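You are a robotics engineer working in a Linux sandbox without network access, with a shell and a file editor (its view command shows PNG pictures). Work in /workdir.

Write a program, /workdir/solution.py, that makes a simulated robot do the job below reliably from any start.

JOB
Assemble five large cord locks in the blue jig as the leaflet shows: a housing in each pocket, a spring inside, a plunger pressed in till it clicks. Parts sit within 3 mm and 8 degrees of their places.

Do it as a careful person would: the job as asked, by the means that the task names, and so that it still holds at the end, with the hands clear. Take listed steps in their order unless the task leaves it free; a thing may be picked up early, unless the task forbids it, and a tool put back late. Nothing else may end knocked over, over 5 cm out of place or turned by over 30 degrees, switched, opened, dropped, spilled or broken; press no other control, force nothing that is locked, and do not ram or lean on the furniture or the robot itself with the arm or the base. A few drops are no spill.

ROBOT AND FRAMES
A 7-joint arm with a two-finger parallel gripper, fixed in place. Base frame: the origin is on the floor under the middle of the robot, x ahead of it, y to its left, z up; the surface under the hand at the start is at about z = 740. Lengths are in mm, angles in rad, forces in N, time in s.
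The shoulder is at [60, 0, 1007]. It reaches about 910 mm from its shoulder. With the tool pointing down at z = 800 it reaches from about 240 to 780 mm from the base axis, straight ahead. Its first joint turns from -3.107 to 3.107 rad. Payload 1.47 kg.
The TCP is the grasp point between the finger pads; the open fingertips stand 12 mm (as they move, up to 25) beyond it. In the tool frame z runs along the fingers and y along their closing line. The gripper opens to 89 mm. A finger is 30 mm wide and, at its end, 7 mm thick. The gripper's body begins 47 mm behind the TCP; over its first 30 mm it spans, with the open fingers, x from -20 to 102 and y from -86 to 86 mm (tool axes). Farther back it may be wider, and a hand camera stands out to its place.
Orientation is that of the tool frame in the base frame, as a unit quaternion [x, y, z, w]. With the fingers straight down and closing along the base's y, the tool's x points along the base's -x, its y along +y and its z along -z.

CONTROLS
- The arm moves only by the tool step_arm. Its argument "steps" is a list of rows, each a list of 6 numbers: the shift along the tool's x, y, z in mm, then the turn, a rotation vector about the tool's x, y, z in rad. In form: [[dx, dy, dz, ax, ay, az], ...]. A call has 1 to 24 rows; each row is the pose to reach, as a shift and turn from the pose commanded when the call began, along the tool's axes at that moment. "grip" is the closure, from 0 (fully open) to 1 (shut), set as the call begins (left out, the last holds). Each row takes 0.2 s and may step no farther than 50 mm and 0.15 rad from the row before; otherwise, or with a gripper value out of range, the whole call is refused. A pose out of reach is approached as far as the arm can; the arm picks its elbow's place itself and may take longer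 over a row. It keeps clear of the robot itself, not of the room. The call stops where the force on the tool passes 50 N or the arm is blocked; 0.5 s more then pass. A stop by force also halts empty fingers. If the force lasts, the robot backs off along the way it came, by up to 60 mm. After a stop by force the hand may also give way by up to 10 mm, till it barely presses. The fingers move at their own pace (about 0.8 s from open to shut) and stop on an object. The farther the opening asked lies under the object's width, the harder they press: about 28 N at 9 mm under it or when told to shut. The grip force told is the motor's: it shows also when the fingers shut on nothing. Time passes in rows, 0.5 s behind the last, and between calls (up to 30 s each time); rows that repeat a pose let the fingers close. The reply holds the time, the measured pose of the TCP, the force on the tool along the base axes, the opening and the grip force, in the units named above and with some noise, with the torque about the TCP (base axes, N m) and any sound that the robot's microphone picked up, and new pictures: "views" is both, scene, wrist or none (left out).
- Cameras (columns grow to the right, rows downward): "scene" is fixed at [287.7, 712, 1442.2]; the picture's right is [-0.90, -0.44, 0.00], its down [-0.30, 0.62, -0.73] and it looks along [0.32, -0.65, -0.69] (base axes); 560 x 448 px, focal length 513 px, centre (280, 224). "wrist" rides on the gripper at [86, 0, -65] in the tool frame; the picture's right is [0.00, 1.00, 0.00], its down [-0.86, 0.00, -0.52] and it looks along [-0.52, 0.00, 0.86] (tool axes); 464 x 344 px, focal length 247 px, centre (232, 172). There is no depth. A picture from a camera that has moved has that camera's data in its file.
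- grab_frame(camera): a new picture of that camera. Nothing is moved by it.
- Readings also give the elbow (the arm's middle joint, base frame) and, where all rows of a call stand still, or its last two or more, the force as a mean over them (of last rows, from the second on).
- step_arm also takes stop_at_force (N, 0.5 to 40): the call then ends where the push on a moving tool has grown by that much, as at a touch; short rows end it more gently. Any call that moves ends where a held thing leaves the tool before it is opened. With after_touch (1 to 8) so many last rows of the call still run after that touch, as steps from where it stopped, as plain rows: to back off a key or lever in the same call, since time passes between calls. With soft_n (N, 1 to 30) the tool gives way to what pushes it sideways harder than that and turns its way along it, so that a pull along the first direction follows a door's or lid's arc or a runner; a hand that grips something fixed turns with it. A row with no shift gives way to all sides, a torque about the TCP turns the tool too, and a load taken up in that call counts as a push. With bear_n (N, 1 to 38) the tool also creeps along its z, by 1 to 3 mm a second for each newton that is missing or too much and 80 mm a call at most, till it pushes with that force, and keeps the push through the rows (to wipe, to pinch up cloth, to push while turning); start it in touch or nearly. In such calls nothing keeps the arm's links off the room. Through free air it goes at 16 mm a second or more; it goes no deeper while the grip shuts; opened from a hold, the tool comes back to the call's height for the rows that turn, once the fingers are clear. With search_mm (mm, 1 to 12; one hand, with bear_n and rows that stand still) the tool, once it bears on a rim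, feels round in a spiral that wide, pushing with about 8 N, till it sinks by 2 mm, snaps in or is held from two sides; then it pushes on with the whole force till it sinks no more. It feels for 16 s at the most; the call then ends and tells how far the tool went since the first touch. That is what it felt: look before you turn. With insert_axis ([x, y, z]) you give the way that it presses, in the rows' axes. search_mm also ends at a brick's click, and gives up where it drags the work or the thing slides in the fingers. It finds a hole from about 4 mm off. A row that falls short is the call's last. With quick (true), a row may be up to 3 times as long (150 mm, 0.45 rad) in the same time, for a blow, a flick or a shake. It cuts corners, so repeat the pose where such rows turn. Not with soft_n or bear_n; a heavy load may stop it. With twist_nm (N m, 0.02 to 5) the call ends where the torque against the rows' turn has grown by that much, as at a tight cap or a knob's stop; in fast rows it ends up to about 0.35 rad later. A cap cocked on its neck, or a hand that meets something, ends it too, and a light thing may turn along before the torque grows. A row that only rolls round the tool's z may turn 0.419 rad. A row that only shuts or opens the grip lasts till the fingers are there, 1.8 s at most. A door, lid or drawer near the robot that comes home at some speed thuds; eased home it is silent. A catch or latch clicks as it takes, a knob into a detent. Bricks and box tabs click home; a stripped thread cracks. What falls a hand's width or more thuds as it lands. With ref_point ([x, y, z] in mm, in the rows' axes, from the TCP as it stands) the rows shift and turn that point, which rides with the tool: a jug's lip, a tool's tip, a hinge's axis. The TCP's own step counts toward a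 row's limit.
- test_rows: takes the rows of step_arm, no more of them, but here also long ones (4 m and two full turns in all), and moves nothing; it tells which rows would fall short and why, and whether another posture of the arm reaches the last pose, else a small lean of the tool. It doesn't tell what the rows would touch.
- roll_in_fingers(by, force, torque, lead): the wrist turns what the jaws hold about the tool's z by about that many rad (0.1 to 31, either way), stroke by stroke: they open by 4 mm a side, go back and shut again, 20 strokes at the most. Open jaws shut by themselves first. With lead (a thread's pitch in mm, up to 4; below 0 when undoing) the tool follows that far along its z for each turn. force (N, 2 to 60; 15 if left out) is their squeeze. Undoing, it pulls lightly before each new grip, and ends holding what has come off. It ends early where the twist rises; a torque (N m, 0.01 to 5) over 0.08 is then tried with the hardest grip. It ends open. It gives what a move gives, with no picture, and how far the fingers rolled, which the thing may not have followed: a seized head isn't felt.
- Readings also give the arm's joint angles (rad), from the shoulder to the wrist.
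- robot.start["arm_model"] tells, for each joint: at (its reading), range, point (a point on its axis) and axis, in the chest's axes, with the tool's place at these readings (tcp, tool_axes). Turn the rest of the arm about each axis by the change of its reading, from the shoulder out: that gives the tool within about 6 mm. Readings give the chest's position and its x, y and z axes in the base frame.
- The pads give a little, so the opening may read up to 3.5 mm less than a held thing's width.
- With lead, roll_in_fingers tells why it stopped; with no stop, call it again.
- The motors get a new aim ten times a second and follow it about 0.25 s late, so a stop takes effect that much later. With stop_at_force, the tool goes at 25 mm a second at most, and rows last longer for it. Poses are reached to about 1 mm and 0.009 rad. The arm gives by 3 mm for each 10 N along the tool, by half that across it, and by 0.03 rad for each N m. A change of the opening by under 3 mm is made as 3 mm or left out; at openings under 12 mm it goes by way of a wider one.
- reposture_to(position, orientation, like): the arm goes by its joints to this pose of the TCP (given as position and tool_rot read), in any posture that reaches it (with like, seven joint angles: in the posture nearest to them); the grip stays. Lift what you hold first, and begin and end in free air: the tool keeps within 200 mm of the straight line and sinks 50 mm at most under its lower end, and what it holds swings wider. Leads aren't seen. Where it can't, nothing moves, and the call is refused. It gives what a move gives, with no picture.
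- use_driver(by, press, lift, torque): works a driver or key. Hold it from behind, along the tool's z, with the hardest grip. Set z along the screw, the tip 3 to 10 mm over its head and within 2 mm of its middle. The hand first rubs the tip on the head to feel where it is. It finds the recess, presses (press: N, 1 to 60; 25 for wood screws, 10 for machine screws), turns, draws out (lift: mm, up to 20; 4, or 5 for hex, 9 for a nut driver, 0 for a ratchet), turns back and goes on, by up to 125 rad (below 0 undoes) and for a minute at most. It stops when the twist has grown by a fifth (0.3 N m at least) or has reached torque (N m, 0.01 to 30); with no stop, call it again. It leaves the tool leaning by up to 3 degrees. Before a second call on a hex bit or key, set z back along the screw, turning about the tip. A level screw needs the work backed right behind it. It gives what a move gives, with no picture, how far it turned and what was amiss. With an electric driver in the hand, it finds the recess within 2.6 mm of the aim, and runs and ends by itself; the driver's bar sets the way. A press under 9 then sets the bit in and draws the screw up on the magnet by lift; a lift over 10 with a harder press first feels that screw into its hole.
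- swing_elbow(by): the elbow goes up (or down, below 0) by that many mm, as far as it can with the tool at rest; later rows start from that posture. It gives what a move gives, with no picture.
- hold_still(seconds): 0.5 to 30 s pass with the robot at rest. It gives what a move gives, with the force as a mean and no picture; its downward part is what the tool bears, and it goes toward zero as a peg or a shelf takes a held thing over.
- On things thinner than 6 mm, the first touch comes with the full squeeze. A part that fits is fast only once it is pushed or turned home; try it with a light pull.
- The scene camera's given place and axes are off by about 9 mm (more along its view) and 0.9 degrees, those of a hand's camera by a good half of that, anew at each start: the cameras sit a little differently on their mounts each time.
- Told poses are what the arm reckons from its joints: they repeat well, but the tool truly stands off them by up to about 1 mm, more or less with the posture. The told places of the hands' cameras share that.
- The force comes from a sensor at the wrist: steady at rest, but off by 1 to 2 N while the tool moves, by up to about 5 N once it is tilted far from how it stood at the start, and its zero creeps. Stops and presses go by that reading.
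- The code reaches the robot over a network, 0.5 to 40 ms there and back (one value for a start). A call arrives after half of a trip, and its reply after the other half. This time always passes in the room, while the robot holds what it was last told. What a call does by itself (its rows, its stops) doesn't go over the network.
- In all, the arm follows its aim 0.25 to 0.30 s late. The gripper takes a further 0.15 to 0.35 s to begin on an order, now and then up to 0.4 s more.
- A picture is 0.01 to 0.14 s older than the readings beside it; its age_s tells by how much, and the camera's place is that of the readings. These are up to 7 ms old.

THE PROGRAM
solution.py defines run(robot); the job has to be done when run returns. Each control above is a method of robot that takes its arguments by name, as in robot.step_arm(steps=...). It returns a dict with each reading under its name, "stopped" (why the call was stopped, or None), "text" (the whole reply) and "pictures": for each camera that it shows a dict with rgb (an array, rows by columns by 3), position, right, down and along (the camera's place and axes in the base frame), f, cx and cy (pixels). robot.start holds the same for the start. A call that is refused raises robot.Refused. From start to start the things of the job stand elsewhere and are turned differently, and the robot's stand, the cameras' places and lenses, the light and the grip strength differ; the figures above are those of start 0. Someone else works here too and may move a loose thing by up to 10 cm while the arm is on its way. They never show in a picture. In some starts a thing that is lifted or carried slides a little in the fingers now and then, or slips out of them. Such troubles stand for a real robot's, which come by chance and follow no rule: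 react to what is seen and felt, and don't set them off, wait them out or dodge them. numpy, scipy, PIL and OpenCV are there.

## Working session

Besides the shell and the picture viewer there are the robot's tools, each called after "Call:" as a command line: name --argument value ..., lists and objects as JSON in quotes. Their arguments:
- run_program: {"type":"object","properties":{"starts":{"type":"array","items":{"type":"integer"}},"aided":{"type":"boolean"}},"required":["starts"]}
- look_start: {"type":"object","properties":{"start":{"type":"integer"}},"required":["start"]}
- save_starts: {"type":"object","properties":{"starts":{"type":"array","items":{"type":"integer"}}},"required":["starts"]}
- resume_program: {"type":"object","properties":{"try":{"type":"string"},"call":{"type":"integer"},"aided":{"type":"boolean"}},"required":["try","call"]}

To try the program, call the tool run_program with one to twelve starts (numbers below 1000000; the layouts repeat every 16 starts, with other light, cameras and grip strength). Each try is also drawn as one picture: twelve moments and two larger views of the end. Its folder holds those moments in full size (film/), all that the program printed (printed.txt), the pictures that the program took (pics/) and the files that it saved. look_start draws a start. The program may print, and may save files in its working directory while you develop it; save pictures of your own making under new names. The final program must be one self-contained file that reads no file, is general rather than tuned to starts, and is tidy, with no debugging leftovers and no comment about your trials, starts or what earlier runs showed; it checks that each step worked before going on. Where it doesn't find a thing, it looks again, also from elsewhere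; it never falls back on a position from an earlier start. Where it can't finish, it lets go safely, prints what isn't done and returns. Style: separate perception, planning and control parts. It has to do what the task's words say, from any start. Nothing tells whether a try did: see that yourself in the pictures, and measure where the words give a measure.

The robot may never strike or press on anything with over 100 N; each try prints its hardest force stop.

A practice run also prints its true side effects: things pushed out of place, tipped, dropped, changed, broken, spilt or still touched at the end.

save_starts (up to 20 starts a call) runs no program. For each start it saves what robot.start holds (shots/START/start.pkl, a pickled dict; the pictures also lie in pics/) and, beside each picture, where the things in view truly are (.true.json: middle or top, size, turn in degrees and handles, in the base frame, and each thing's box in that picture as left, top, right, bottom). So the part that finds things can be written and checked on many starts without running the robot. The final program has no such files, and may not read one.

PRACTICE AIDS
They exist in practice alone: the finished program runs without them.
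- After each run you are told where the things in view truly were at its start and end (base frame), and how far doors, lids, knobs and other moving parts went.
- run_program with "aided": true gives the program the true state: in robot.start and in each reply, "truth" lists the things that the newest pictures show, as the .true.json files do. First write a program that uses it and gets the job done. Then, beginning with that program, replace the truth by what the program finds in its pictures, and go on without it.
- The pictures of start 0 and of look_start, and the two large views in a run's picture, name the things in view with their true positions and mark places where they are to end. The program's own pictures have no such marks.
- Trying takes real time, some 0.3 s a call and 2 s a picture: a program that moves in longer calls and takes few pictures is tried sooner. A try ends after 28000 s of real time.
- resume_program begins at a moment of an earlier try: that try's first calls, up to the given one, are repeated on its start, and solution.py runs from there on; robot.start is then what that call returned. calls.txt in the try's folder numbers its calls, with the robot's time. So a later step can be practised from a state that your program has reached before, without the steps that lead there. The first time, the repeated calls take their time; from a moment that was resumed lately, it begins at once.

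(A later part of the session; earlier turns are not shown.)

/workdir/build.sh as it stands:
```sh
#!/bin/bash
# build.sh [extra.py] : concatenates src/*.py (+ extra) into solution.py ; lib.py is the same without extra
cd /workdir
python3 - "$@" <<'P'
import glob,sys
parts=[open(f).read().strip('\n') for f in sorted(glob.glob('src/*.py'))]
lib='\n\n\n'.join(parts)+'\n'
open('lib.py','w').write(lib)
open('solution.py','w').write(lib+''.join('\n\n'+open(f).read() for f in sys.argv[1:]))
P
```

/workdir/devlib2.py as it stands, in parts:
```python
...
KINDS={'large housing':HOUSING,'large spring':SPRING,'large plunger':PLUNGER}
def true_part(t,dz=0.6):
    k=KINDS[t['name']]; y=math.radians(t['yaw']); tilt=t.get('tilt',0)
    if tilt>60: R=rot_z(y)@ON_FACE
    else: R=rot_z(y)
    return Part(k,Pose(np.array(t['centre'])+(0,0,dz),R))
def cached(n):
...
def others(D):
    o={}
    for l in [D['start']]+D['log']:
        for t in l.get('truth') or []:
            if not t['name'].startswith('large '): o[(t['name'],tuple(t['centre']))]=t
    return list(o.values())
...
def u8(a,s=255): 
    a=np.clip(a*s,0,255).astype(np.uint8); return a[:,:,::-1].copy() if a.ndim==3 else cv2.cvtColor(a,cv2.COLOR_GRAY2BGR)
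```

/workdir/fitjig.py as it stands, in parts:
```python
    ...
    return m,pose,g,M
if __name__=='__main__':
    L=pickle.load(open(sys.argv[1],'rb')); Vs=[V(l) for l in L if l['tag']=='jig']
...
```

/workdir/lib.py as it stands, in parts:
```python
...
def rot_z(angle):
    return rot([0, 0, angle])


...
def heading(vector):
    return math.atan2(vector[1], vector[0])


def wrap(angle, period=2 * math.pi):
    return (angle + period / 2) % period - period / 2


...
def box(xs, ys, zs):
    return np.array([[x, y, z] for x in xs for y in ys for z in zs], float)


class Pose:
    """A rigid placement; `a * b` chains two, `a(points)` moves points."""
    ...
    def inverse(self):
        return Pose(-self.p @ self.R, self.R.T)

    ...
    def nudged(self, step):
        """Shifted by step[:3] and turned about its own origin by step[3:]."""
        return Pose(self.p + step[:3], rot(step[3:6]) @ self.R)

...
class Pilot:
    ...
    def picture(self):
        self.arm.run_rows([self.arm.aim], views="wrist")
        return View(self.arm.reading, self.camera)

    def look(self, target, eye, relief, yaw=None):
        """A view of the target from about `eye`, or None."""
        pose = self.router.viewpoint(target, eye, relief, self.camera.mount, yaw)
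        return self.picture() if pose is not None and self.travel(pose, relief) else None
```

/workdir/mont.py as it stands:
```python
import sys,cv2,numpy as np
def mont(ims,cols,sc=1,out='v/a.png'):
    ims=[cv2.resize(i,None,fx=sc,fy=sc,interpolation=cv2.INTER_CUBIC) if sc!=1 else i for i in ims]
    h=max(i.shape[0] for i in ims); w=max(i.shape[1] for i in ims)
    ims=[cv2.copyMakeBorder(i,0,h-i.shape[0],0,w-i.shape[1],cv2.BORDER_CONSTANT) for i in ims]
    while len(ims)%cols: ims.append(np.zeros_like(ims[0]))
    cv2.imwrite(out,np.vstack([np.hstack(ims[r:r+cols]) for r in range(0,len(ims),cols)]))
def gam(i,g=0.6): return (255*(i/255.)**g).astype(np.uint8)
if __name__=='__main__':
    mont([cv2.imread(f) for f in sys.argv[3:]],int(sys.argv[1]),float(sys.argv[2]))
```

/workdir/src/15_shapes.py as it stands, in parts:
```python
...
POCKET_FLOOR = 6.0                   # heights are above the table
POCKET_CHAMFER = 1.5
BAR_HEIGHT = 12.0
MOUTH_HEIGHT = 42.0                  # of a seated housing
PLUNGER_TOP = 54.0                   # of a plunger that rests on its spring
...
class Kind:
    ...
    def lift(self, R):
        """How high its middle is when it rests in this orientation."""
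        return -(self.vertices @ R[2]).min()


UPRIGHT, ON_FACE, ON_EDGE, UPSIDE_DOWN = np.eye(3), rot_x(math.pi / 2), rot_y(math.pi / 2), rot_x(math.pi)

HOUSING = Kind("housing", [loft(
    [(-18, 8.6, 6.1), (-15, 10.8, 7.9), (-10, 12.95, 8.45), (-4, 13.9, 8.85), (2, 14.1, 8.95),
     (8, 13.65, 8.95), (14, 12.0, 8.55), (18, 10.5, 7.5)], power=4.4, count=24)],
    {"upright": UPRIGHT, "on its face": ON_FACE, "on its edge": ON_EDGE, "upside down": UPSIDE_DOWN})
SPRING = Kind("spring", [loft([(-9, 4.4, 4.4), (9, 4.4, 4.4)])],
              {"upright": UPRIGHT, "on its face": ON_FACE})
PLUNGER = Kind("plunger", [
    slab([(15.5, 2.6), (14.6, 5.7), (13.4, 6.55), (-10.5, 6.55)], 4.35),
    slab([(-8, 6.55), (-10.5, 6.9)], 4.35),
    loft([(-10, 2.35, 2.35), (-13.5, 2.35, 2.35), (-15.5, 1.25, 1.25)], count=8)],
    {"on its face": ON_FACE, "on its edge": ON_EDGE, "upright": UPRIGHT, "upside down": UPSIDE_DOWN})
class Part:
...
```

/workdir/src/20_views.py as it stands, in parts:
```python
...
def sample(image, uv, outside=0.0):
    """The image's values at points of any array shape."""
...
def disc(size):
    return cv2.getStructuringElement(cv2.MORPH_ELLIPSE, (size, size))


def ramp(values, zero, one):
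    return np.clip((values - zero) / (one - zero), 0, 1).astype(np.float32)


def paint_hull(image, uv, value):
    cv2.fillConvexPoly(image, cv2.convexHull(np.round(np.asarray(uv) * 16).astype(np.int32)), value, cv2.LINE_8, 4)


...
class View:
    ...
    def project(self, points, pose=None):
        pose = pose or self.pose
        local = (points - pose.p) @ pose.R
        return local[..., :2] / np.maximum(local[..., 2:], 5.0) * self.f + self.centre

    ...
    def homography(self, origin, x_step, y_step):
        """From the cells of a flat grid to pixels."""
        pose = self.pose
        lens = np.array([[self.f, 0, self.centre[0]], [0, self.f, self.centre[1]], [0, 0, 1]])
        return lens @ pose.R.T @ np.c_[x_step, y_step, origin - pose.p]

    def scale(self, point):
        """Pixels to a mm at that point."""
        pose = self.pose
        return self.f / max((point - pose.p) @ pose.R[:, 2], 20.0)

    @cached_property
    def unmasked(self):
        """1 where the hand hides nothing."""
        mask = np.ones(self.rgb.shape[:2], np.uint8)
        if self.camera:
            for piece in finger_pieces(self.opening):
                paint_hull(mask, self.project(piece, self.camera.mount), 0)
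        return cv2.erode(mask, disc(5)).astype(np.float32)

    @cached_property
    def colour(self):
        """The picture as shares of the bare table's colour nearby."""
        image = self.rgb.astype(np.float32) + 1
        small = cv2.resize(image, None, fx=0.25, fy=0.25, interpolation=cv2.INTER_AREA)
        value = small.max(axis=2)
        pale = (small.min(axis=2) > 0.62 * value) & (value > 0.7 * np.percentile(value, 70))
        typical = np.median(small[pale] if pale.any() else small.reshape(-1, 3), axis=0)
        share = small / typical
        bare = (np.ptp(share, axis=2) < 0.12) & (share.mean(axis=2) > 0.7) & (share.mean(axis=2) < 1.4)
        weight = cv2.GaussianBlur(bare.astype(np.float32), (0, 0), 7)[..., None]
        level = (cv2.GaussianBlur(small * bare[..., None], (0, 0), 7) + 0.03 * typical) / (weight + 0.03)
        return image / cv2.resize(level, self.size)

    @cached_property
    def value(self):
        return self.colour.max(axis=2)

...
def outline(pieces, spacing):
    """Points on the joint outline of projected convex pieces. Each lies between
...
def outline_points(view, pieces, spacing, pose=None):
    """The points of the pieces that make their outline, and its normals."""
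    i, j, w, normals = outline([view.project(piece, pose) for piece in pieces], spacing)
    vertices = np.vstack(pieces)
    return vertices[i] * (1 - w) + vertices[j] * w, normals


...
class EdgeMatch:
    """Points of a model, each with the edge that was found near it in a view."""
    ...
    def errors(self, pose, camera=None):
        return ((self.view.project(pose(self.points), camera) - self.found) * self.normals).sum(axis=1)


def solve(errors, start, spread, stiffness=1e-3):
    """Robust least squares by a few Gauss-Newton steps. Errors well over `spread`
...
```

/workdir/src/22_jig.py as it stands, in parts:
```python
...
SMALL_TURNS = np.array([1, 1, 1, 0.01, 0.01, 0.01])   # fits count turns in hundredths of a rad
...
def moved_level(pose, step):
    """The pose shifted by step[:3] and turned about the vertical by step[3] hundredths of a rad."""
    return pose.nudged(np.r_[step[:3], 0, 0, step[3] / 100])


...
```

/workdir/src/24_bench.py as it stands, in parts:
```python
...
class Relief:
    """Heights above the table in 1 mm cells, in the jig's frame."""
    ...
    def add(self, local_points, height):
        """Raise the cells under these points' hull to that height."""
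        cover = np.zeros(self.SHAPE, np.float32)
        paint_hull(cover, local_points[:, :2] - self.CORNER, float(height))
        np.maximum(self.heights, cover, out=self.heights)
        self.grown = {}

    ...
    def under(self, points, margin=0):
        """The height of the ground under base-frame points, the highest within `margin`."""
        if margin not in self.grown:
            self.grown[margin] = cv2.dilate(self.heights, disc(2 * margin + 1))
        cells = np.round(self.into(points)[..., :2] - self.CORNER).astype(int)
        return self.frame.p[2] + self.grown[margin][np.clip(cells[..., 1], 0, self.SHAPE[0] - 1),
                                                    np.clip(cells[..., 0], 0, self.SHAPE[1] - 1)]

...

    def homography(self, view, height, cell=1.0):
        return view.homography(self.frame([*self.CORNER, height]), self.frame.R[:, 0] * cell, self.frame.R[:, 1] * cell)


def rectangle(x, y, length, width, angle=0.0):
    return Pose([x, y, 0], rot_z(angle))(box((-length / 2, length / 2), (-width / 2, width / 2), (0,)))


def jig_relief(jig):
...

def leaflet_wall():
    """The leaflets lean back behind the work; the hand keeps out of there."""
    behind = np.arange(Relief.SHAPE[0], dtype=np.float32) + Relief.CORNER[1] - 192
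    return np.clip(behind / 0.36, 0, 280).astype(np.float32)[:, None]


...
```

```bash
cd /workdir && python3 - <<'E'
p='src/20_views.py'; s=open(p).read()
s=s.replace('''    @cached_property
    def blue(self):''','''    @cached_property
    def redness(self):
        return -cv2.GaussianBlur(self.blueness, (0, 0), 0.8) / (cv2.GaussianBlur(self.value, (0, 0), 0.8) + 0.1)

    @cached_property
    def dark(self):
        """1 for black plastic, 0 for table, wood and jig."""
        return ramp(self.value, 0.8, 0.56) * ramp(self.redness, 0.13, 0.05) * ramp(self.redness, -0.42, -0.26)

    @cached_property
    def wire(self):
        """1 for small things that gleam more than the table, as springs do."""
        gleam = np.minimum(self.colour[..., 2], self.colour[..., 0] + 0.15)
        around = cv2.medianBlur(np.clip(gleam * 128, 0, 255).astype(np.uint8), 41) / np.float32(128)
        closed = cv2.morphologyEx(cv2.GaussianBlur(gleam, (0, 0), 0.6), cv2.MORPH_CLOSE, disc(7))
        return ramp(closed - np.maximum(around, 0.88), 0.03, 0.23)

    @cached_property
    def blue(self):''')
open(p,'w').write(s)
p='src/24_bench.py'; s=open(p).read()
s=s.replace('''    def homography(self, view, height, cell=1.0):
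        return view.homography(self.frame([*self.CORNER, height]), self.frame.R[:, 0] * cell, self.frame.R[:, 1] * cell)
''','''    def homography(self, view, height):
        return view.homography(self.frame([*self.CORNER, height]), *self.frame.R.T[:2])

    def flatten(self, view, image, height):
        """What the image shows of the level plane at that height, cell by cell."""
        return cv2.warpPerspective(image, self.homography(view, height), self.SHAPE[::-1],
                                   flags=cv2.INTER_LINEAR | cv2.WARP_INVERSE_MAP)

    def mosaic(self, views, images, weights, height):
        """The images' weighted mean on that plane, and the sum of the weights."""
        total = sum(self.flatten(v, image * weight, height) for v, image, weight in zip(views, images, weights))
        count = sum(self.flatten(v, weight, height) for v, weight in zip(views, weights))
        return total / np.maximum(count, 1e-3), count

    def seen_from(self, view):
        """For each pixel, the height at which its ray meets the ground."""
        image = np.zeros(view.rgb.shape[:2], np.float32)
        for height in np.arange(0.0, self.heights.max() + 1, 2):
            solid = (self.heights >= max(height, 1)).astype(np.uint8)
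            image[cv2.warpPerspective(solid, self.homography(view, height), view.size, flags=cv2.INTER_NEAREST) > 0] \\
                = max(height, 1)
        return image
''')
open(p,'w').write(s)
E
./build.sh; cat > t2.py <<'E'
from devlib2 import *
from mont import *
ims=[]
for n in (14,7):
    D,V,cam,k,jig=cached(n); g=jig_relief(jig); S=V['survey']; W=[v.unmasked for v in S]
    t=time.time()
    c=np.dstack([g.mosaic(S,[v.colour[...,i] for v in S],W,0)[0] for i in range(3)])
    d=g.mosaic(S,[v.dark for v in S],W,5)[0]; w=g.mosaic(S,[v.wire for v in S],W,7)[0]; r=g.mosaic(S,[ramp(v.redness,0.06,0.14) for v in S],W,12)[0]
    print(time.time()-t)
    ims+=[u8(c,170)[::-1][40:600],u8(np.dstack([d,w,r]))[::-1][40:600]]
mont(ims,2)
E
python3 t2.py
```

```text
0.8017568588256836
0.7781286239624023
```

View /workdir/v/a.png

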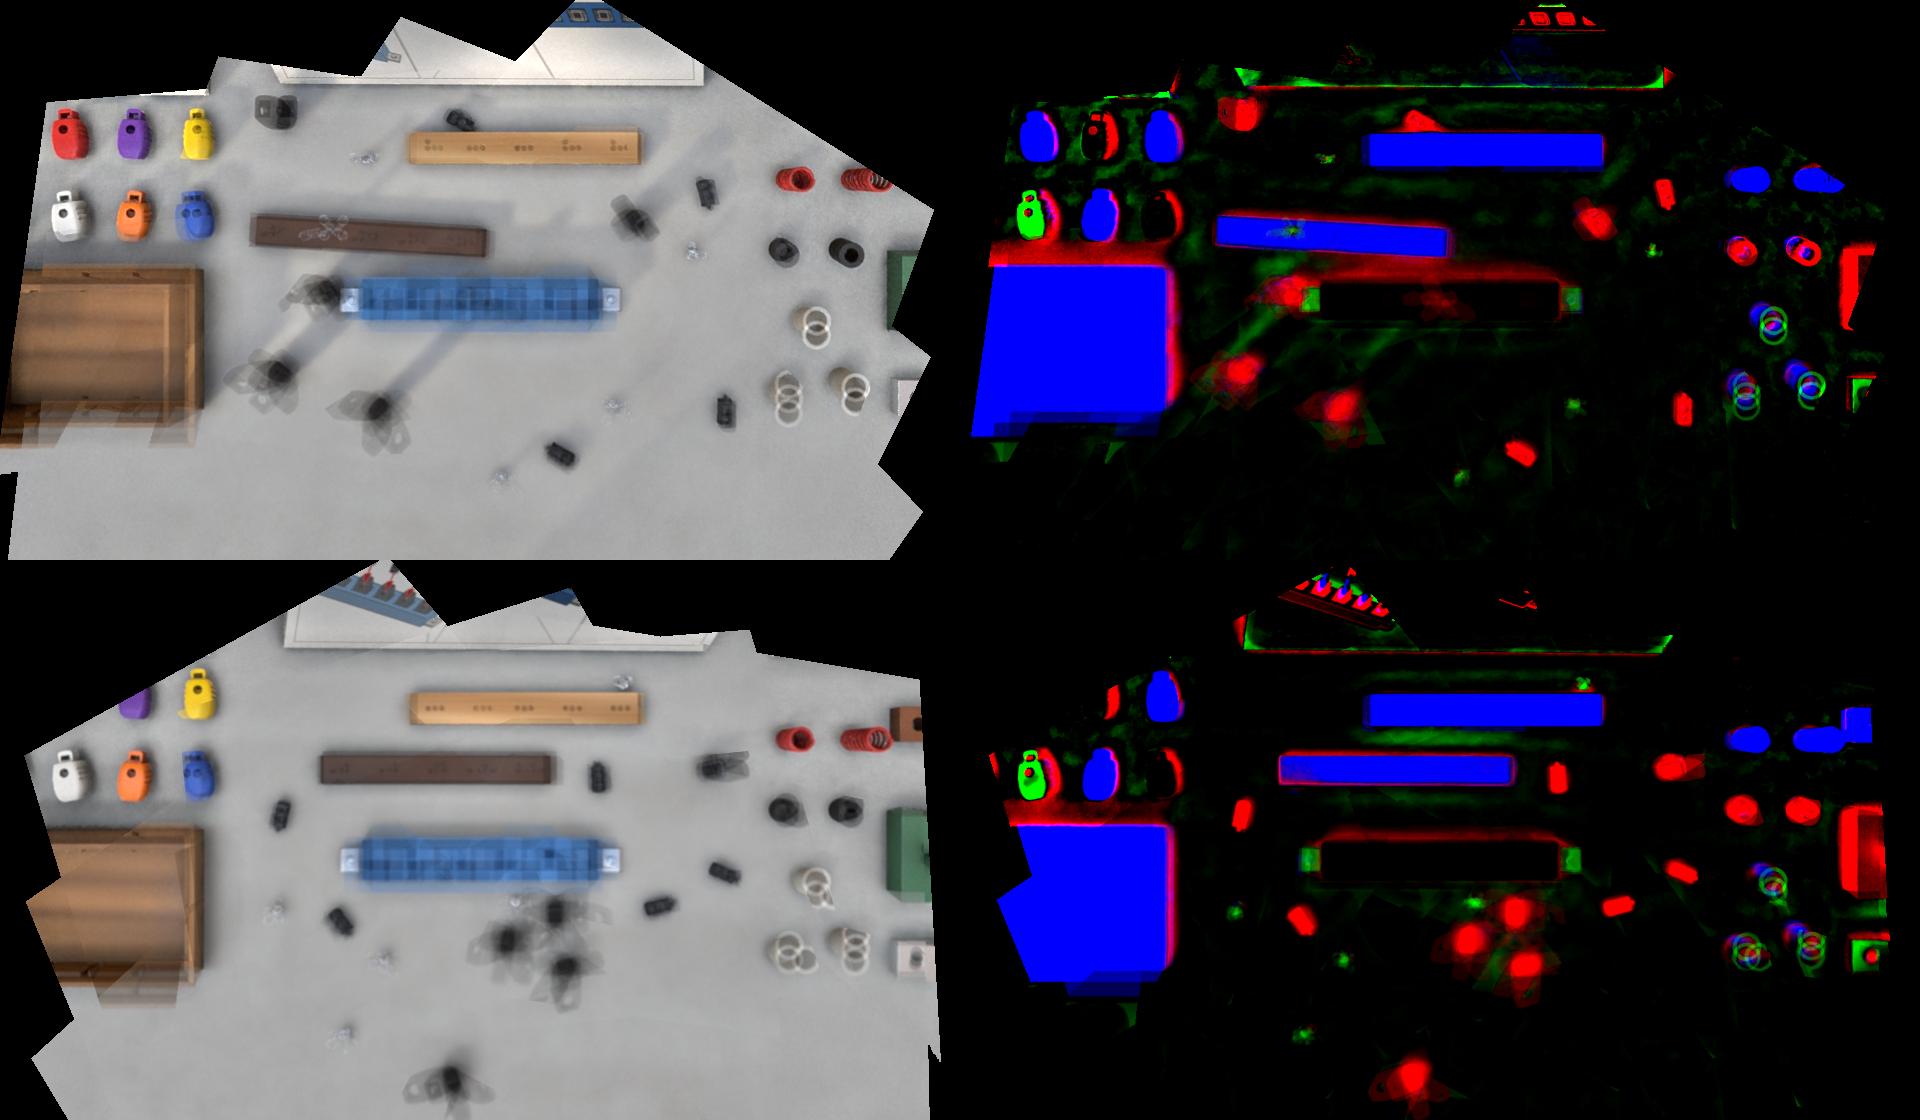

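```bash
cd /workdir && python3 - <<'E'
p='src/20_views.py'; s=open(p).read()
a=s.index('    @cached_property\n    def wire'); b=s.index('    @cached_property\n    def blue(')
s=s[:a]+'''    @cached_property
    def gleam(self):
        """Brightness that leaves out the jig's blue, with the gaps between a spring's coils filled."""
        pale = np.minimum(self.colour[..., 2], self.colour[..., 0] + 0.15)
        return cv2.morphologyEx(cv2.GaussianBlur(pale, (0, 0), 0.6), cv2.MORPH_CLOSE, disc(7))

    @cached_property
    def wire(self):
        """1 for small things that gleam more than the table, as springs do."""
        around = np.maximum(cv2.morphologyEx(self.gleam, cv2.MORPH_OPEN, disc(25)) + 0.03, 0.93)
        return ramp(self.gleam - around, 0.03, 0.21)

    @cached_property
    def lightness(self):
        """Rises from black plastic to anything else, dark wood too."""
        return self.value + np.abs(self.blueness)

    @cached_property
    def stuff(self):
        """1 where something other than the table shows, be it lit or shaded."""
        colour = cv2.GaussianBlur(self.colour, (0, 0), 1.0)
        odd = (colour.max(axis=2) < 0.45) | (np.ptp(colour, axis=2) > 0.24 * colour.max(axis=2)) | (self.wire > 0.9)
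        return cv2.morphologyEx(odd.astype(np.float32), cv2.MORPH_CLOSE, disc(19))

'''+s[b:]
open(p,'w').write(s)
p='src/24_bench.py'; s=open(p).read()
a=s.index('def leaflet_wall')
s=s[:a]+'''def add_bars(ground, views):
    """Finds the wooden bars by their colour and raises the ground under them."""
    wood, count = ground.mosaic(views, [ramp(v.redness, 0.06, 0.14) for v in views],
                                [v.unmasked for v in views], BAR_HEIGHT)
    solid = cv2.morphologyEx(((wood > 0.6) & (count > 0.5)).astype(np.uint8), cv2.MORPH_CLOSE, disc(3))
    for angle in np.radians(np.arange(-45, 46, 3)):
        stick = np.zeros((161, 161), np.uint8)
        paint_hull(stick, rectangle(80, 80, 150, 1, angle)[:, :2], 1)
        wood[cv2.morphologyEx(solid, cv2.MORPH_OPEN, stick) > 0] += 2
    count, labels = cv2.connectedComponents((wood > 2).astype(np.uint8))
    bars = []
    for label in range(1, count):
        middle, sides, angle = cv2.minAreaRect(np.argwhere(labels == label)[:, ::-1].astype(np.float32))
        if 200 < max(sides) < 260 and 18 < min(sides) < 42:
            angle = math.radians(angle + (90 if sides[0] < sides[1] else 0))
            bars.append(Pose([*(middle + ground.CORNER), 0], rot_z(angle)))
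    for bar in bars:
        ground.add(bar(rectangle(0, 0, *BAR_SIZE)), BAR_HEIGHT)
    return bars


def leaflet_foot(frame, views):
    """The line (y at x = 0, slope) where the leaflet meets the table: the
    strongest long step from shade to paper behind the work."""
    relief = Relief(frame)
    value, count = relief.mosaic(views, [v.colour[..., 2] for v in views], [v.unmasked for v in views], 0)
    seen = cv2.erode((count > 0.9).astype(np.float32), disc(7))
    rise = np.clip(cv2.Sobel(value, -1, 0, 1) * seen, 0, 0.5)
    offsets, slopes, xs = np.arange(170.0, 260), np.arange(-0.15, 0.151, 0.005), np.arange(-170.0, 171, 4)
    ys = offsets[:, None, None] + slopes[:, None] * xs
    strength = np.percentile(sample(rise, np.stack(np.broadcast_arrays(xs, ys), axis=-1) - relief.CORNER), 30, axis=2)
    i, j = np.unravel_index(strength.argmax(), strength.shape)
    return (offsets[i], slopes[j]) if strength.max() > 0.1 else (185.0, 0.0)


def leaflet_wall(foot=185.0, slope=0.0):
    """The leaflets lean back behind the work; the hand keeps out of there."""
    y, x = np.indices(Relief.SHAPE, np.float32)
    behind = y + Relief.CORNER[1] - foot - slope * np.clip(x + Relief.CORNER[0], -230, 230)
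    return np.clip(behind / 0.36, 0, 280).astype(np.float32)


def blind_relief(frame):
    """What to keep above while the bench hasn't been looked over yet."""
    relief = Relief(frame)
    relief.heights[:] = TALLEST
    relief.heights[:, np.abs(np.arange(Relief.SHAPE[1]) + Relief.CORNER[0]) < 330] = 48
    np.maximum(relief.heights, leaflet_wall(), out=relief.heights)
    return relief


def carve_others(ground, views, parts):
    """The relief of everything but the parts: a column stands as high as all
    views that see it show something there."""
    images = []
    for view in views:
        known = cv2.dilate((ground.seen_from(view) > 0).astype(np.uint8) | cover(view, parts), disc(7))
        images.append(view.stuff * (1 - known))
    relief = Relief(ground.frame)
    weights = [view.unmasked for view in views]
    standing = np.ones(Relief.SHAPE, bool)
    for height in range(4, TALLEST, 8):
        share, count = relief.mosaic(views, images, weights, height)
        solid = ((share > 0.8) | (count < 0.5)).astype(np.uint8)
        standing &= cv2.morphologyEx(solid, cv2.MORPH_OPEN, disc(7)) > 0
        relief.heights[standing] = height + 8
        standing = cv2.dilate(standing.astype(np.uint8), disc(3)) > 0
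    relief.heights = np.maximum.reduce([relief.heights, ground.heights, leaflet_wall(*leaflet_foot(ground.frame, views))])
    return relief


def cover(view, parts):
    """1 where the parts lie in the picture."""
    mask = np.zeros(view.rgb.shape[:2], np.uint8)
    for part in parts:
        uv = view.project(part.vertices)
        if np.abs(uv - view.centre).max() < 2000:
            paint_hull(mask, uv, 1)
    return mask
'''
open(p,'w').write(s)
p='src/15_shapes.py'; s=open(p).read()
s=s.replace('BAR_HEIGHT = 12.0\n','BAR_SIZE, BAR_HEIGHT = (231.0, 30.0), 12.0\nTALLEST = 125                        # of the things beside the work\n')
open(p,'w').write(s)
E
./build.sh; cat > t2.py <<'E'
from devlib2 import *
from mont import *
ims=[]
for n in range(16):
    D,V,cam,k,jig=cached(n); g=jig_relief(jig); S=V['survey']+V['jig'][:7]; inv=jig.inverse()
    t=time.time(); bars=add_bars(g,S); t1=time.time()-t
    T=[t for t in others(D) if 'bar' in t['name'] or 'holder' in t['name']]
    print(n,[ (min(([*(b.p-inv(t['centre']))[:2].round(1),round(math.degrees(wrap(heading(b.R[:,0])+heading(jig.R[:,0])-math.radians(t['yaw']),math.pi)),1)] for b in bars),key=lambda d:abs(d[1]))) for t in T].__repr__().replace('np.float64',''),len(bars),np.round(leaflet_foot(jig,S),3),round(t1,1))
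    if n in(0,6,9,14):
        t=time.time(); r=carve_others(g,S,[true_part(t) for t in D['things']]); print(time.time()-t)
        ims.append(cv2.applyColorMap(u8(r.heights,2)[...,0],cv2.COLORMAP_JET)[::-1][40:640])
mont(ims,2,0.8)
E
python3 t2.py
```

```text
0 [[(-0.0), (-1.6), -0.0], [(-0.0), (-2.6), 0.4]] 2 [206.    -0.07] 0.8
3.861708402633667
1 [[(2.3), (-1.1), -0.1], [(1.9), (-2.3), -0.1]] 2 [208.    -0.01] 0.7
2 [[(1.1), (-2.1), -0.0], [(0.7), (-3.1), 0.4]] 2 [206.     0.04] 0.7
3 [[(0.4), (-2.2), -0.0], [(-0.1), (-1.2), -0.0]] 2 [196.     0.01] 0.7
4 [[(0.1), (-2.1), 0.0], [(-0.1), (-1.2), 0.0]] 2 [222.    -0.01] 0.7
5 [[(0.8), (-2.6), -0.0], [(0.4), (-1.6), -0.0]] 2 [215.    -0.01] 0.7
6 [[(1.3), (-0.9), 0.9], [(-0.3), (-3.0), 0.5]] 2 [204.   0.] 0.6
3.49240779876709
7 [[(-1.0), (-2.1), 0.1], [(-0.6), (-1.3), 0.1]] 2 [210.    -0.01] 0.7
8 [[(0.2), (-3.0), 0.0], [(-0.3), (-4.9), 0.4]] 2 [214.     0.01] 0.7
9 [[(0.1), (-0.9), 0.6], [(0.2), (-1.1), -0.0]] 2 [204.   0.] 0.7
3.43025541305542
10 [[(0.6), (-1.8), 0.1], [(-0.2), (-3.8), 0.1]] 2 [203.   0.] 0.7
11 [[(0.1), (-1.5), 0.1], [(-1.0), (-0.9), 0.1]] 2 [192.     0.02] 0.7
12 [[(0.2), (-1.6), 0.1], [(-0.4), (-5.0), 0.1]] 2 [210.   0.] 0.7
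13 [[(0.7), (-2.0), -0.2], [(0.9), (-1.6), 0.2]] 2 [211.     0.01] 0.7
14 [[(0.3), (-1.1), -0.2], [(-0.4), (-0.3), -0.0]] 2 [215.    -0.01] 0.7
3.4106926918029785
15 [[(1.1), (-2.5), 0.0], [(0.6), (-1.4), 0.4]] 2 [207.    -0.01] 0.7
```

View /workdir/v/a.png

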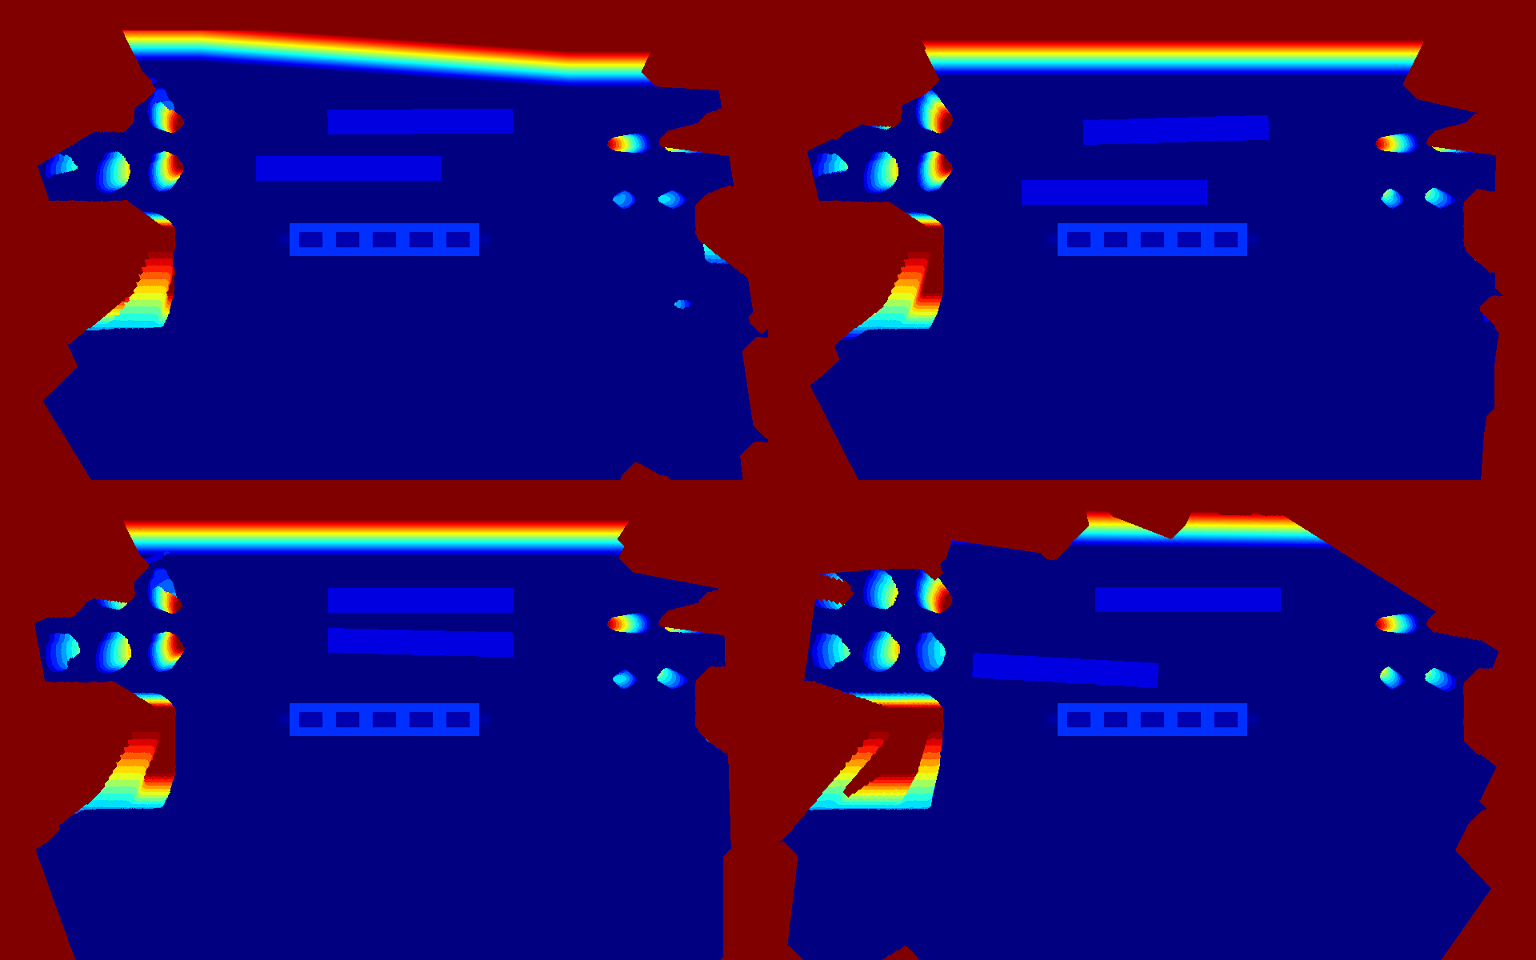

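```bash
cd /workdir && python3 - <<'E'
p='src/24_bench.py'; s=open(p).read()
s=s.replace('''            bars.append(Pose([*(middle + ground.CORNER), 0], rot_z(angle)))
    for bar in bars:
        ground.add(bar(rectangle(0, 0, *BAR_SIZE)), BAR_HEIGHT)
    return bars
''','''            bars.append(fit_bar(ground.frame * Pose([*(middle + ground.CORNER), 0], rot_z(angle)), views))
    for bar in bars:
        ground.add(ground.into(bar(BAR_CORNERS)), BAR_SIZE[2])
    return bars


def fit_bar(bar, views):
    for reach in (6, 3):
        matches = []
        for view in views:
            points, normals = outline_points(view, [bar(BAR_CORNERS)], 6)
            shown = sample(view.unmasked, view.project(points)) > 0.99
            matches.append(EdgeMatch(view, bar.inverse()(points[shown]), view.project(points[shown]), normals[shown],
                                     -view.redness, reach, 0.04))
        step = solve(lambda x: np.concatenate([m.errors(moved_level(bar, x)) for m in matches]),
                     np.zeros(4), reach / 3, [0.1, 0.1, 100, 0.1])
        bar = moved_level(bar, step)
    return bar
''').replace("[v.unmasked for v in views], BAR_HEIGHT)","[v.unmasked for v in views], BAR_SIZE[2])")
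a=s.index('def carve_others'); b=s.index('def cover(')
s=s[:a]+'''def other_things(ground, views, parts):
    """The relief of everything but the parts. What else shows on the bench
    counts as knee-high to the hand, and what wasn't seen as tall."""
    images = []
    for view in views:
        known = cv2.dilate((ground.seen_from(view) > 0).astype(np.uint8) | cover(view, parts), disc(7))
        images.append(view.stuff * (1 - known))
    solid = np.zeros(Relief.SHAPE, np.uint8)
    for height in (12, 25):
        share, count = ground.mosaic(views, images, [view.unmasked for view in views], height)
        solid |= share > 0.7
    solid = cv2.morphologyEx(cv2.morphologyEx(solid, cv2.MORPH_CLOSE, disc(21)), cv2.MORPH_OPEN, disc(11))
    far = (count < 0.5) | (np.abs(np.arange(Relief.SHAPE[1]) + Relief.CORNER[0]) > 385)
    layers = [ground.heights, cv2.dilate(solid, disc(7)) * np.float32(LOW_THINGS), far * np.float32(TALL_THINGS),
              leaflet_wall(*leaflet_foot(ground.frame, views))]
    return Relief(ground.frame, np.maximum.reduce(layers))


'''+s[b:]
s=s.replace("relief.heights[:] = TALLEST","relief.heights[:] = TALL_THINGS").replace("< 330] = 48","< 330] = LOW_THINGS")
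s=s.replace("def add_bars(","BAR_CORNERS = box(*[(-s / 2, s / 2) for s in BAR_SIZE[:2]], (0, BAR_SIZE[2]))\n\n\ndef add_bars(")
open(p,'w').write(s)
p='src/15_shapes.py'; s=open(p).read()
s=s.replace('BAR_SIZE, BAR_HEIGHT = (231.0, 30.0), 12.0\nTALLEST = 125                        # of the things beside the work\n','BAR_SIZE = (230.0, 29.5, 12.0)\nLOW_THINGS, TALL_THINGS = 48, 125    # heights allowed for the things beside the work\n')
open(p,'w').write(s)
p='src/20_views.py'; s=open(p).read()
s=s.replace("| (self.wire > 0.9)","| (self.wire > 0.6)")
open(p,'w').write(s)
E
cat > src/26_parts.py <<'E'
# ======================================================================
# Perception: the parts
# ======================================================================

class Clues:
    """What one view says about parts, with the ground and the known parts allowed for."""

    def __init__(self, view, ground, known=()):
        self.view, self.table = view, ground.frame.p[2]
        self.ground = ground.seen_from(view)
        self.open = view.unmasked * (1 - cv2.dilate(cover(view, known), disc(3)))
        tabs = cv2.dilate(((self.ground > 0) & (self.ground < POCKET_FLOOR)).astype(np.uint8), disc(5))
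        self.maps = {}
        for shiny, like, trust in ((False, view.dark, self.open), (True, view.wire, self.open * (1 - tabs))):
            doubt = np.where(self.ground > 5, np.float32(0.45), np.float32(1))    # raised ground may hide a part
            self.maps[shiny] = like, trust, (like - (1 - like) * doubt) * trust

    def likeness(self, kind):
        return self.maps[kind is SPRING][0]

    def trust(self, kind):
        return self.maps[kind is SPRING][1]

    def votes(self, kind):
        """From +1 where the picture looks like this kind to -1 where it doesn't."""
        return self.maps[kind is SPRING][2]

    def sight(self, points):
        """The share of these points that nothing known hides."""
        return self.shown(points).mean()

    def shown(self, points):
        uv = self.view.project(points)
        return (sample(self.open, uv) > 0.99) & (sample(self.ground, uv) < points[:, 2] - self.table + 2.5)

    def gains(self, kind, pose, places):
        """The votes, in square mm, under the part's silhouette if it stood at each of the places."""
        centre = self.view.project(pose.p)
        pieces = [self.view.project(pose(piece)) - centre for piece in kind.pieces]
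        half = math.ceil(max(np.abs(piece).max() for piece in pieces)) + 1
        stencil = np.zeros((4 * half + 2, 4 * half + 2), np.uint8)
        for piece in pieces:
            paint_hull(stencil, (piece + half) * 2 + 0.5, 1)
        stencil = cv2.resize(stencil.astype(np.float32), None, fx=0.5, fy=0.5, interpolation=cv2.INTER_AREA)
        uv = self.view.project(places)
        corner = np.floor(uv.min(axis=0))
        size = np.ceil(uv.max(axis=0) - corner).astype(int) + 2 + 2 * half
        patch = cv2.warpAffine(self.votes(kind), np.c_[np.eye(2), half - corner], tuple(size), flags=cv2.INTER_NEAREST)
        return sample(cv2.matchTemplate(patch, stencil, cv2.TM_CCORR), uv - corner) / self.view.scale(pose.p) ** 2

    def edges(self, part, reach):
        """Matches for the part's outline."""
        points, normals = outline_points(self.view, [part.pose(piece) for piece in part.kind.pieces], 2)
        shown = self.shown(points) & (sample(self.open, self.view.project(points) + 2 * normals) > 0.99)
        image, least = (-self.view.gleam, 0.04) if part.kind is SPRING else (self.view.lightness, 0.07)
        return EdgeMatch(self.view, part.pose.inverse()(points[shown]), self.view.project(points[shown]),
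                         normals[shown], image, reach, least)


class Finder:
    """Finds parts in a set of views and fits their models to them."""

    def __init__(self, views, ground, known=()):
        self.ground = ground
        self.clues = [Clues(view, ground, known) for view in views]

    def best_clues(self, place, count=5):
        """The views that show this place most closely and most wholly."""
        probes = place + box((-10, 0, 10), (-10, 0, 10), (0, 12))
        sights = [(clues.sight(probes), clues) for clues in self.clues]
        sights.sort(key=lambda pair: -pair[0] ** 2 * pair[1].view.scale(place))
        return [clues for sight, clues in sights[:count] if sight > 0.3]

    def spots(self, kind, region):
        """Places in the region (a mask of cells) where the views agree on something of this kind's look."""
        ground, merit = self.ground, np.zeros(Relief.SHAPE, np.float32)
        for height in (5, 12, 19, 27):
            weights = [clues.trust(kind) * (clues.ground < height) for clues in self.clues]
            share, count = ground.mosaic([c.view for c in self.clues], [c.likeness(kind) for c in self.clues],
                                         weights, height)
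            share *= (ground.heights < height) & (ground.heights > height - 22)
            merit = np.maximum(merit, cv2.GaussianBlur(share * np.minimum(count / 1.5, 1), (0, 0), 2.5))
        merit *= region
        spots = []
        while merit.max() > (0.3 if kind is SPRING else 0.5) and len(spots) < 45:
            y, x = np.unravel_index(merit.argmax(), merit.shape)
            spots.append(ground.frame([*(ground.CORNER + (x, y)), ground.heights[y, x] + 5]))
            cv2.circle(merit, (int(x), int(y)), 13 if kind is SPRING else 17, 0, -1)
        return spots

    def guesses(self, kinds, place, clues, radius=12):
        """For each kind and way to rest, the pose near the place that covers the most votes."""
        ground, found = self.ground, []
        grid = place + box(*[np.arange(-radius, radius + 0.1, 1.0)] * 2, (0,))
        lowest, highest = ground.under(grid), ground.under(grid, 2)
        for level in np.unique(lowest):
            spots = grid[(lowest == level) & (highest < level + 4.5)]
            if len(spots) < 25 or (level > ground.frame.p[2] and len(spots) < 60):
                continue
            for kind in kinds:
                for rest in kind.rests.values():
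                    spots[:, 2] = level + kind.lift(rest)
                    best = None
                    for yaw in kind.yaws(rest):
                        pose = Pose([*place[:2], spots[0, 2]], rot_z(yaw) @ rest)
                        gains = sum(c.gains(kind, pose, spots) for c in clues) / len(clues)
                        if best is None or gains.max() > best.score:
                            best = Part(kind, Pose(spots[gains.argmax()], pose.R), gains.max())
                    found.append(best)
        return sorted(found, key=lambda part: -part.score)

    def refine(self, part, clues, give=(3, 3, 0.5, 0.04, 0.04, 0.5)):
        """The part moved onto the edges; `give` says how far each coordinate may be off."""
        start, step = part.pose, np.zeros(6)
        for reach in (3.5, 2.5, 2):
            now = Part(part.kind, start.nudged(step * SMALL_TURNS))
            matches = [c.edges(now, reach) for c in clues]
            step = solve(lambda x: np.concatenate([m.errors(start.nudged(x * SMALL_TURNS)) for m in matches]),
                         step, reach / 3, 2.5 * SMALL_TURNS / give)
        part = Part(part.kind, start.nudged(step * SMALL_TURNS))
        part.score = self.rate(part, clues)
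        return part

    @staticmethod
    def rate(part, clues):
        """Near 1 if the silhouette is filled, stands free and has edges where it should."""
        sums = np.zeros((3, 2))
        for c in clues:
            match = c.edges(part, 2)
            sums[0] += (np.abs(match.errors(part.pose)) < 1.2).sum(), match.asked
            points, normals = outline_points(c.view, [part.pose(piece) for piece in part.kind.pieces], 2)
            shown, uv = c.shown(points), c.view.project(points)
            inner = part.pose.p + (points - part.pose.p) * np.resize([0.3, 0.55, 0.8], (len(points), 1))
            for row, probes, use in ((1, c.view.project(inner), shown), (2, uv + 4 * normals, True)):
                trust = sample(c.trust(part.kind), probes) * use
                sums[row] += sample(c.likeness(part.kind), probes) @ trust, trust.sum()
        edged, filled, spilt = sums[:, 0] / (sums[:, 1] + 5)
        part.detail = edged, filled, spilt
        return float(edged * (filled - spilt))

    def identify(self, kinds, place, radius=12):
        """The part of one of these kinds that best explains the views near the place, or None."""
        clues = self.best_clues(place)
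        guesses = self.guesses(kinds, place, clues[:4], radius) if clues else []
        fits = [self.refine(guess, clues) for guess in guesses[:4] if guess.score > max(15, 0.7 * guesses[0].score)]
        return max(fits, key=lambda part: part.score, default=None)

    def search(self, kinds, region):
        """All likely parts of these kinds in the region, the likeliest first."""
        found = []
        for alike in ([k for k in kinds if k is not SPRING], [k for k in kinds if k is SPRING]):
            for place in self.spots(alike[0], region) if alike else []:
                if not any(np.linalg.norm((part.pose.p - place)[:2]) < 9 and part.score > 0.6 for part in found):
                    found += filter(None, [self.identify(alike, place)])
        kept = []
        for part in sorted(found, key=lambda part: -part.score):
            if all(np.linalg.norm((part.pose.p - other.pose.p)[:2]) > 0.5 * (part.kind.size[1] + other.kind.size[1]) for other in kept):
                kept.append(part)
        return kept
E
python3 - <<'E'
p='/workdir/src/15_shapes.py'; s=open(p).read()
s=s.replace('''        return -(self.vertices @ R[2]).min()
''','''        return -(self.vertices @ R[2]).min()

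    def yaws(self, rest):
        """Turns about the vertical that make it look different in this orientation."""
        standing = abs(rest[2, 2]) > 0.5
        if self is SPRING:
            return [0.0] if standing else np.arange(12) * math.pi / 12
        return np.arange(10 if standing else 20) * math.pi / 10
''')
open(p,'w').write(s)
E
./build.sh; cat > t_find.py <<'E'
from devlib2 import *
import sys
def restname(p): return max(p.kind.rests,key=lambda r:(abs(p.kind.rests[r][2]@p.pose.R[2]) if 'its' in r or p.kind is SPRING else p.kind.rests[r][2]@p.pose.R[2]))
def diff(p,t):
    q=true_part(t); ang=0
    if t.get('tilt',0)>60: ang=wrap(heading(p.pose.R[:,2])-heading(q.pose.R[:,2]),math.pi if p.kind is SPRING else 2*math.pi)
    elif p.kind is not SPRING: ang=wrap(heading(p.pose.R[:,0])-heading(q.pose.R[:,0]),math.pi)
    return p.pose.p-q.pose.p,math.degrees(ang),restname(p)==restname(q)
if __name__=='__main__':
  for n in map(int,sys.argv[1:]):
    D,V,cam,k,jig=cached(n); g=jig_relief(jig); S=V['survey']+V['jig'][:7]; inv=jig.inverse()
    t0=time.time(); bars=add_bars(g,S); F=Finder(S,g)
    region=np.zeros(Relief.SHAPE,np.float32); region[20:545,135:825]=1
    P=F.search([HOUSING,SPRING,PLUNGER],region); T=list(D['things']); good={k.name:[] for k in KINDS.values()}; false=[]
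    for p in P:
        m=[t for t in T if KINDS[t['name']] is p.kind and np.linalg.norm(p.pose.p-t['centre'])<6]
        if m:
            T.remove(m[0]); d,a,same=diff(p,m[0]); good[p.kind.name].append(round(p.score,2))
            if np.abs(d).max()>1.8 or abs(a)>8 or not same or p.score<(0.3 if p.kind is SPRING else 0.55): print('   off',p.kind.name,restname(p),m[0]['centre'],d,round(a),round(p.score,2),np.array(p.detail))
        else: false.append(f'{p.kind.name[0]}/{restname(p)[-4:]}{inv(p.pose.p).round().astype(int).tolist()} {p.score:.2f}'.replace(', ',','))
    print(n,f'{time.time()-t0:.0f}s',{k[0]:(min(v),max(v)) for k,v in good.items() if v},'MISSED' if T else '',[(t['name'],t['centre']) for t in T],'false:',*false[:4])
E
(python3 t_find.py 0 1 2 3 4 5 6 7 > v/o1.txt 2>&1 &  python3 t_find.py 8 9 10 11 12 13 14 15 > v/o2.txt 2>&1; wait); cat v/o1.txt v/o2.txt
```

```text
Still running in the background as job /tmp/bash_jobs.1000/038e40df159e (pid 2610).
```

```bash
cd /workdir && cat v/o1.txt v/o2.txt; top -b -n1 | head -12
```

```text
top - 23:30:06 up  1:17,  0 users,  load average: 2.16, 1.86, 1.13
Tasks: 84 total, 3 running, 81 sleep, 0 d-sleep, 0 stopped, 0 zombie
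%Cpu(s):100.0 us,  0.0 sy,  0.0 ni,  0.0 id,  0.0 wa,  0.0 hi,  0.0 si,  0.0 st 
MiB Mem :   3984.7 total,   2518.7 free,   1281.7 used,    407.0 buff/cache     
MiB Swap:      0.0 total,      0.0 free,      0.0 used.   2703.1 avail Mem 

  PID USER      PR  NI    VIRT    RES    SHR S  %CPU  %MEM     TIME+ COMMAND
 2619 agent     20   0  987092 532712  52228 R  91.9  13.1   9:41.34 python3.13
 2620 agent     20   0  986000 531468  52092 R  91.9  13.0   9:40.97 python3.13
    1 root      10 -10   62516  11496   9140 S   0.0   0.3   0:18.82 process_a+
    2 root      20   0       0      0      0 S   0.0   0.0   0:00.01 kthreadd
    3 root      20   0       0      0      0 S   0.0   0.0   0:00.00 pool_work+
```

```bash
cd /workdir && sleep 100; cat v/o1.txt v/o2.txt; kill -- -$(cat /tmp/bash_jobs.1000/038e40df159e/pid); OMP_NUM_THREADS=1 OPENBLAS_NUM_THREADS=1 timeout 400 python3 -m cProfile -s tottime t_find.py 14 | head -32 | cut -c1-200
```

```text
14 107s {'h': (0.67, 0.81), 's': (0.57, 0.57), 'p': (0.61, 0.9)} MISSED [('large spring', [414.0, -190.0, 749.0]), ('large spring', [639.0, -382.0, 749.0]), ('large spring', [485.0, -303.0, 749.0]), (
         5596725 function calls (5577804 primitive calls) in 107.487 seconds

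   Ordered by: internal time

   ncalls  tottime  percall  cumtime  percall filename:lineno(function)
    23447   75.874    0.003   75.874    0.003 {matchTemplate}
    23447    3.137    0.000   92.766    0.004 lib.py:778(gains)
   144741    3.051    0.000    4.952    0.000 lib.py:274(project)
    46042    2.083    0.000    2.083    0.000 {Rodrigues}
   262164    2.053    0.000    2.123    0.000 lib.py:74(__call__)
   160994    1.967    0.000    1.967    0.000 {method 'reduce' of 'numpy.ufunc' objects}
      570    1.861    0.003    1.861    0.003 {warpPerspective}
    23447    1.439    0.000    1.439    0.000 {warpAffine}
    29774    1.190    0.000    1.538    0.000 _index_tricks_impl.py:344(__getitem__)
   169845    0.864    0.000    2.609    0.000 lib.py:77(__mul__)
    39571    0.816    0.000    2.398    0.000 lib.py:221(sample)
    39571    0.807    0.000    0.807    0.000 {remap}
   565818    0.628    0.000    0.628    0.000 {built-in method numpy.array}
       70    0.596    0.009    0.596    0.009 {morphologyEx}
     2301    0.584    0.000    1.531    0.001 lib.py:366(outline)
    50488    0.527    0.000    0.527    0.000 {convexHull}
    39348    0.427    0.000    2.432    0.000 lib.py:86(nudged)
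   403396    0.401    0.000    0.401    0.000 {built-in method numpy.asarray}
     8507    0.350    0.000   95.325    0.011 {built-in method builtins.sum}
    99552    0.343    0.000    0.343    0.000 {method 'astype' of 'numpy.ndarray' objects}
    46327    0.343    0.000    1.559    0.000 lib.py:239(paint_hull)
    23485    0.327    0.000    0.327    0.000 {resize}
       65    0.307    0.005   93.990    1.446 lib.py:833(guesses)
   219470    0.280    0.000    0.780    0.000 lib.py:71(__init__)
     1856    0.271    0.000    0.817    0.000 lib.py:399(find_edges)
    46327    0.263    0.000    0.263    0.000 {fillConvexPoly}
```

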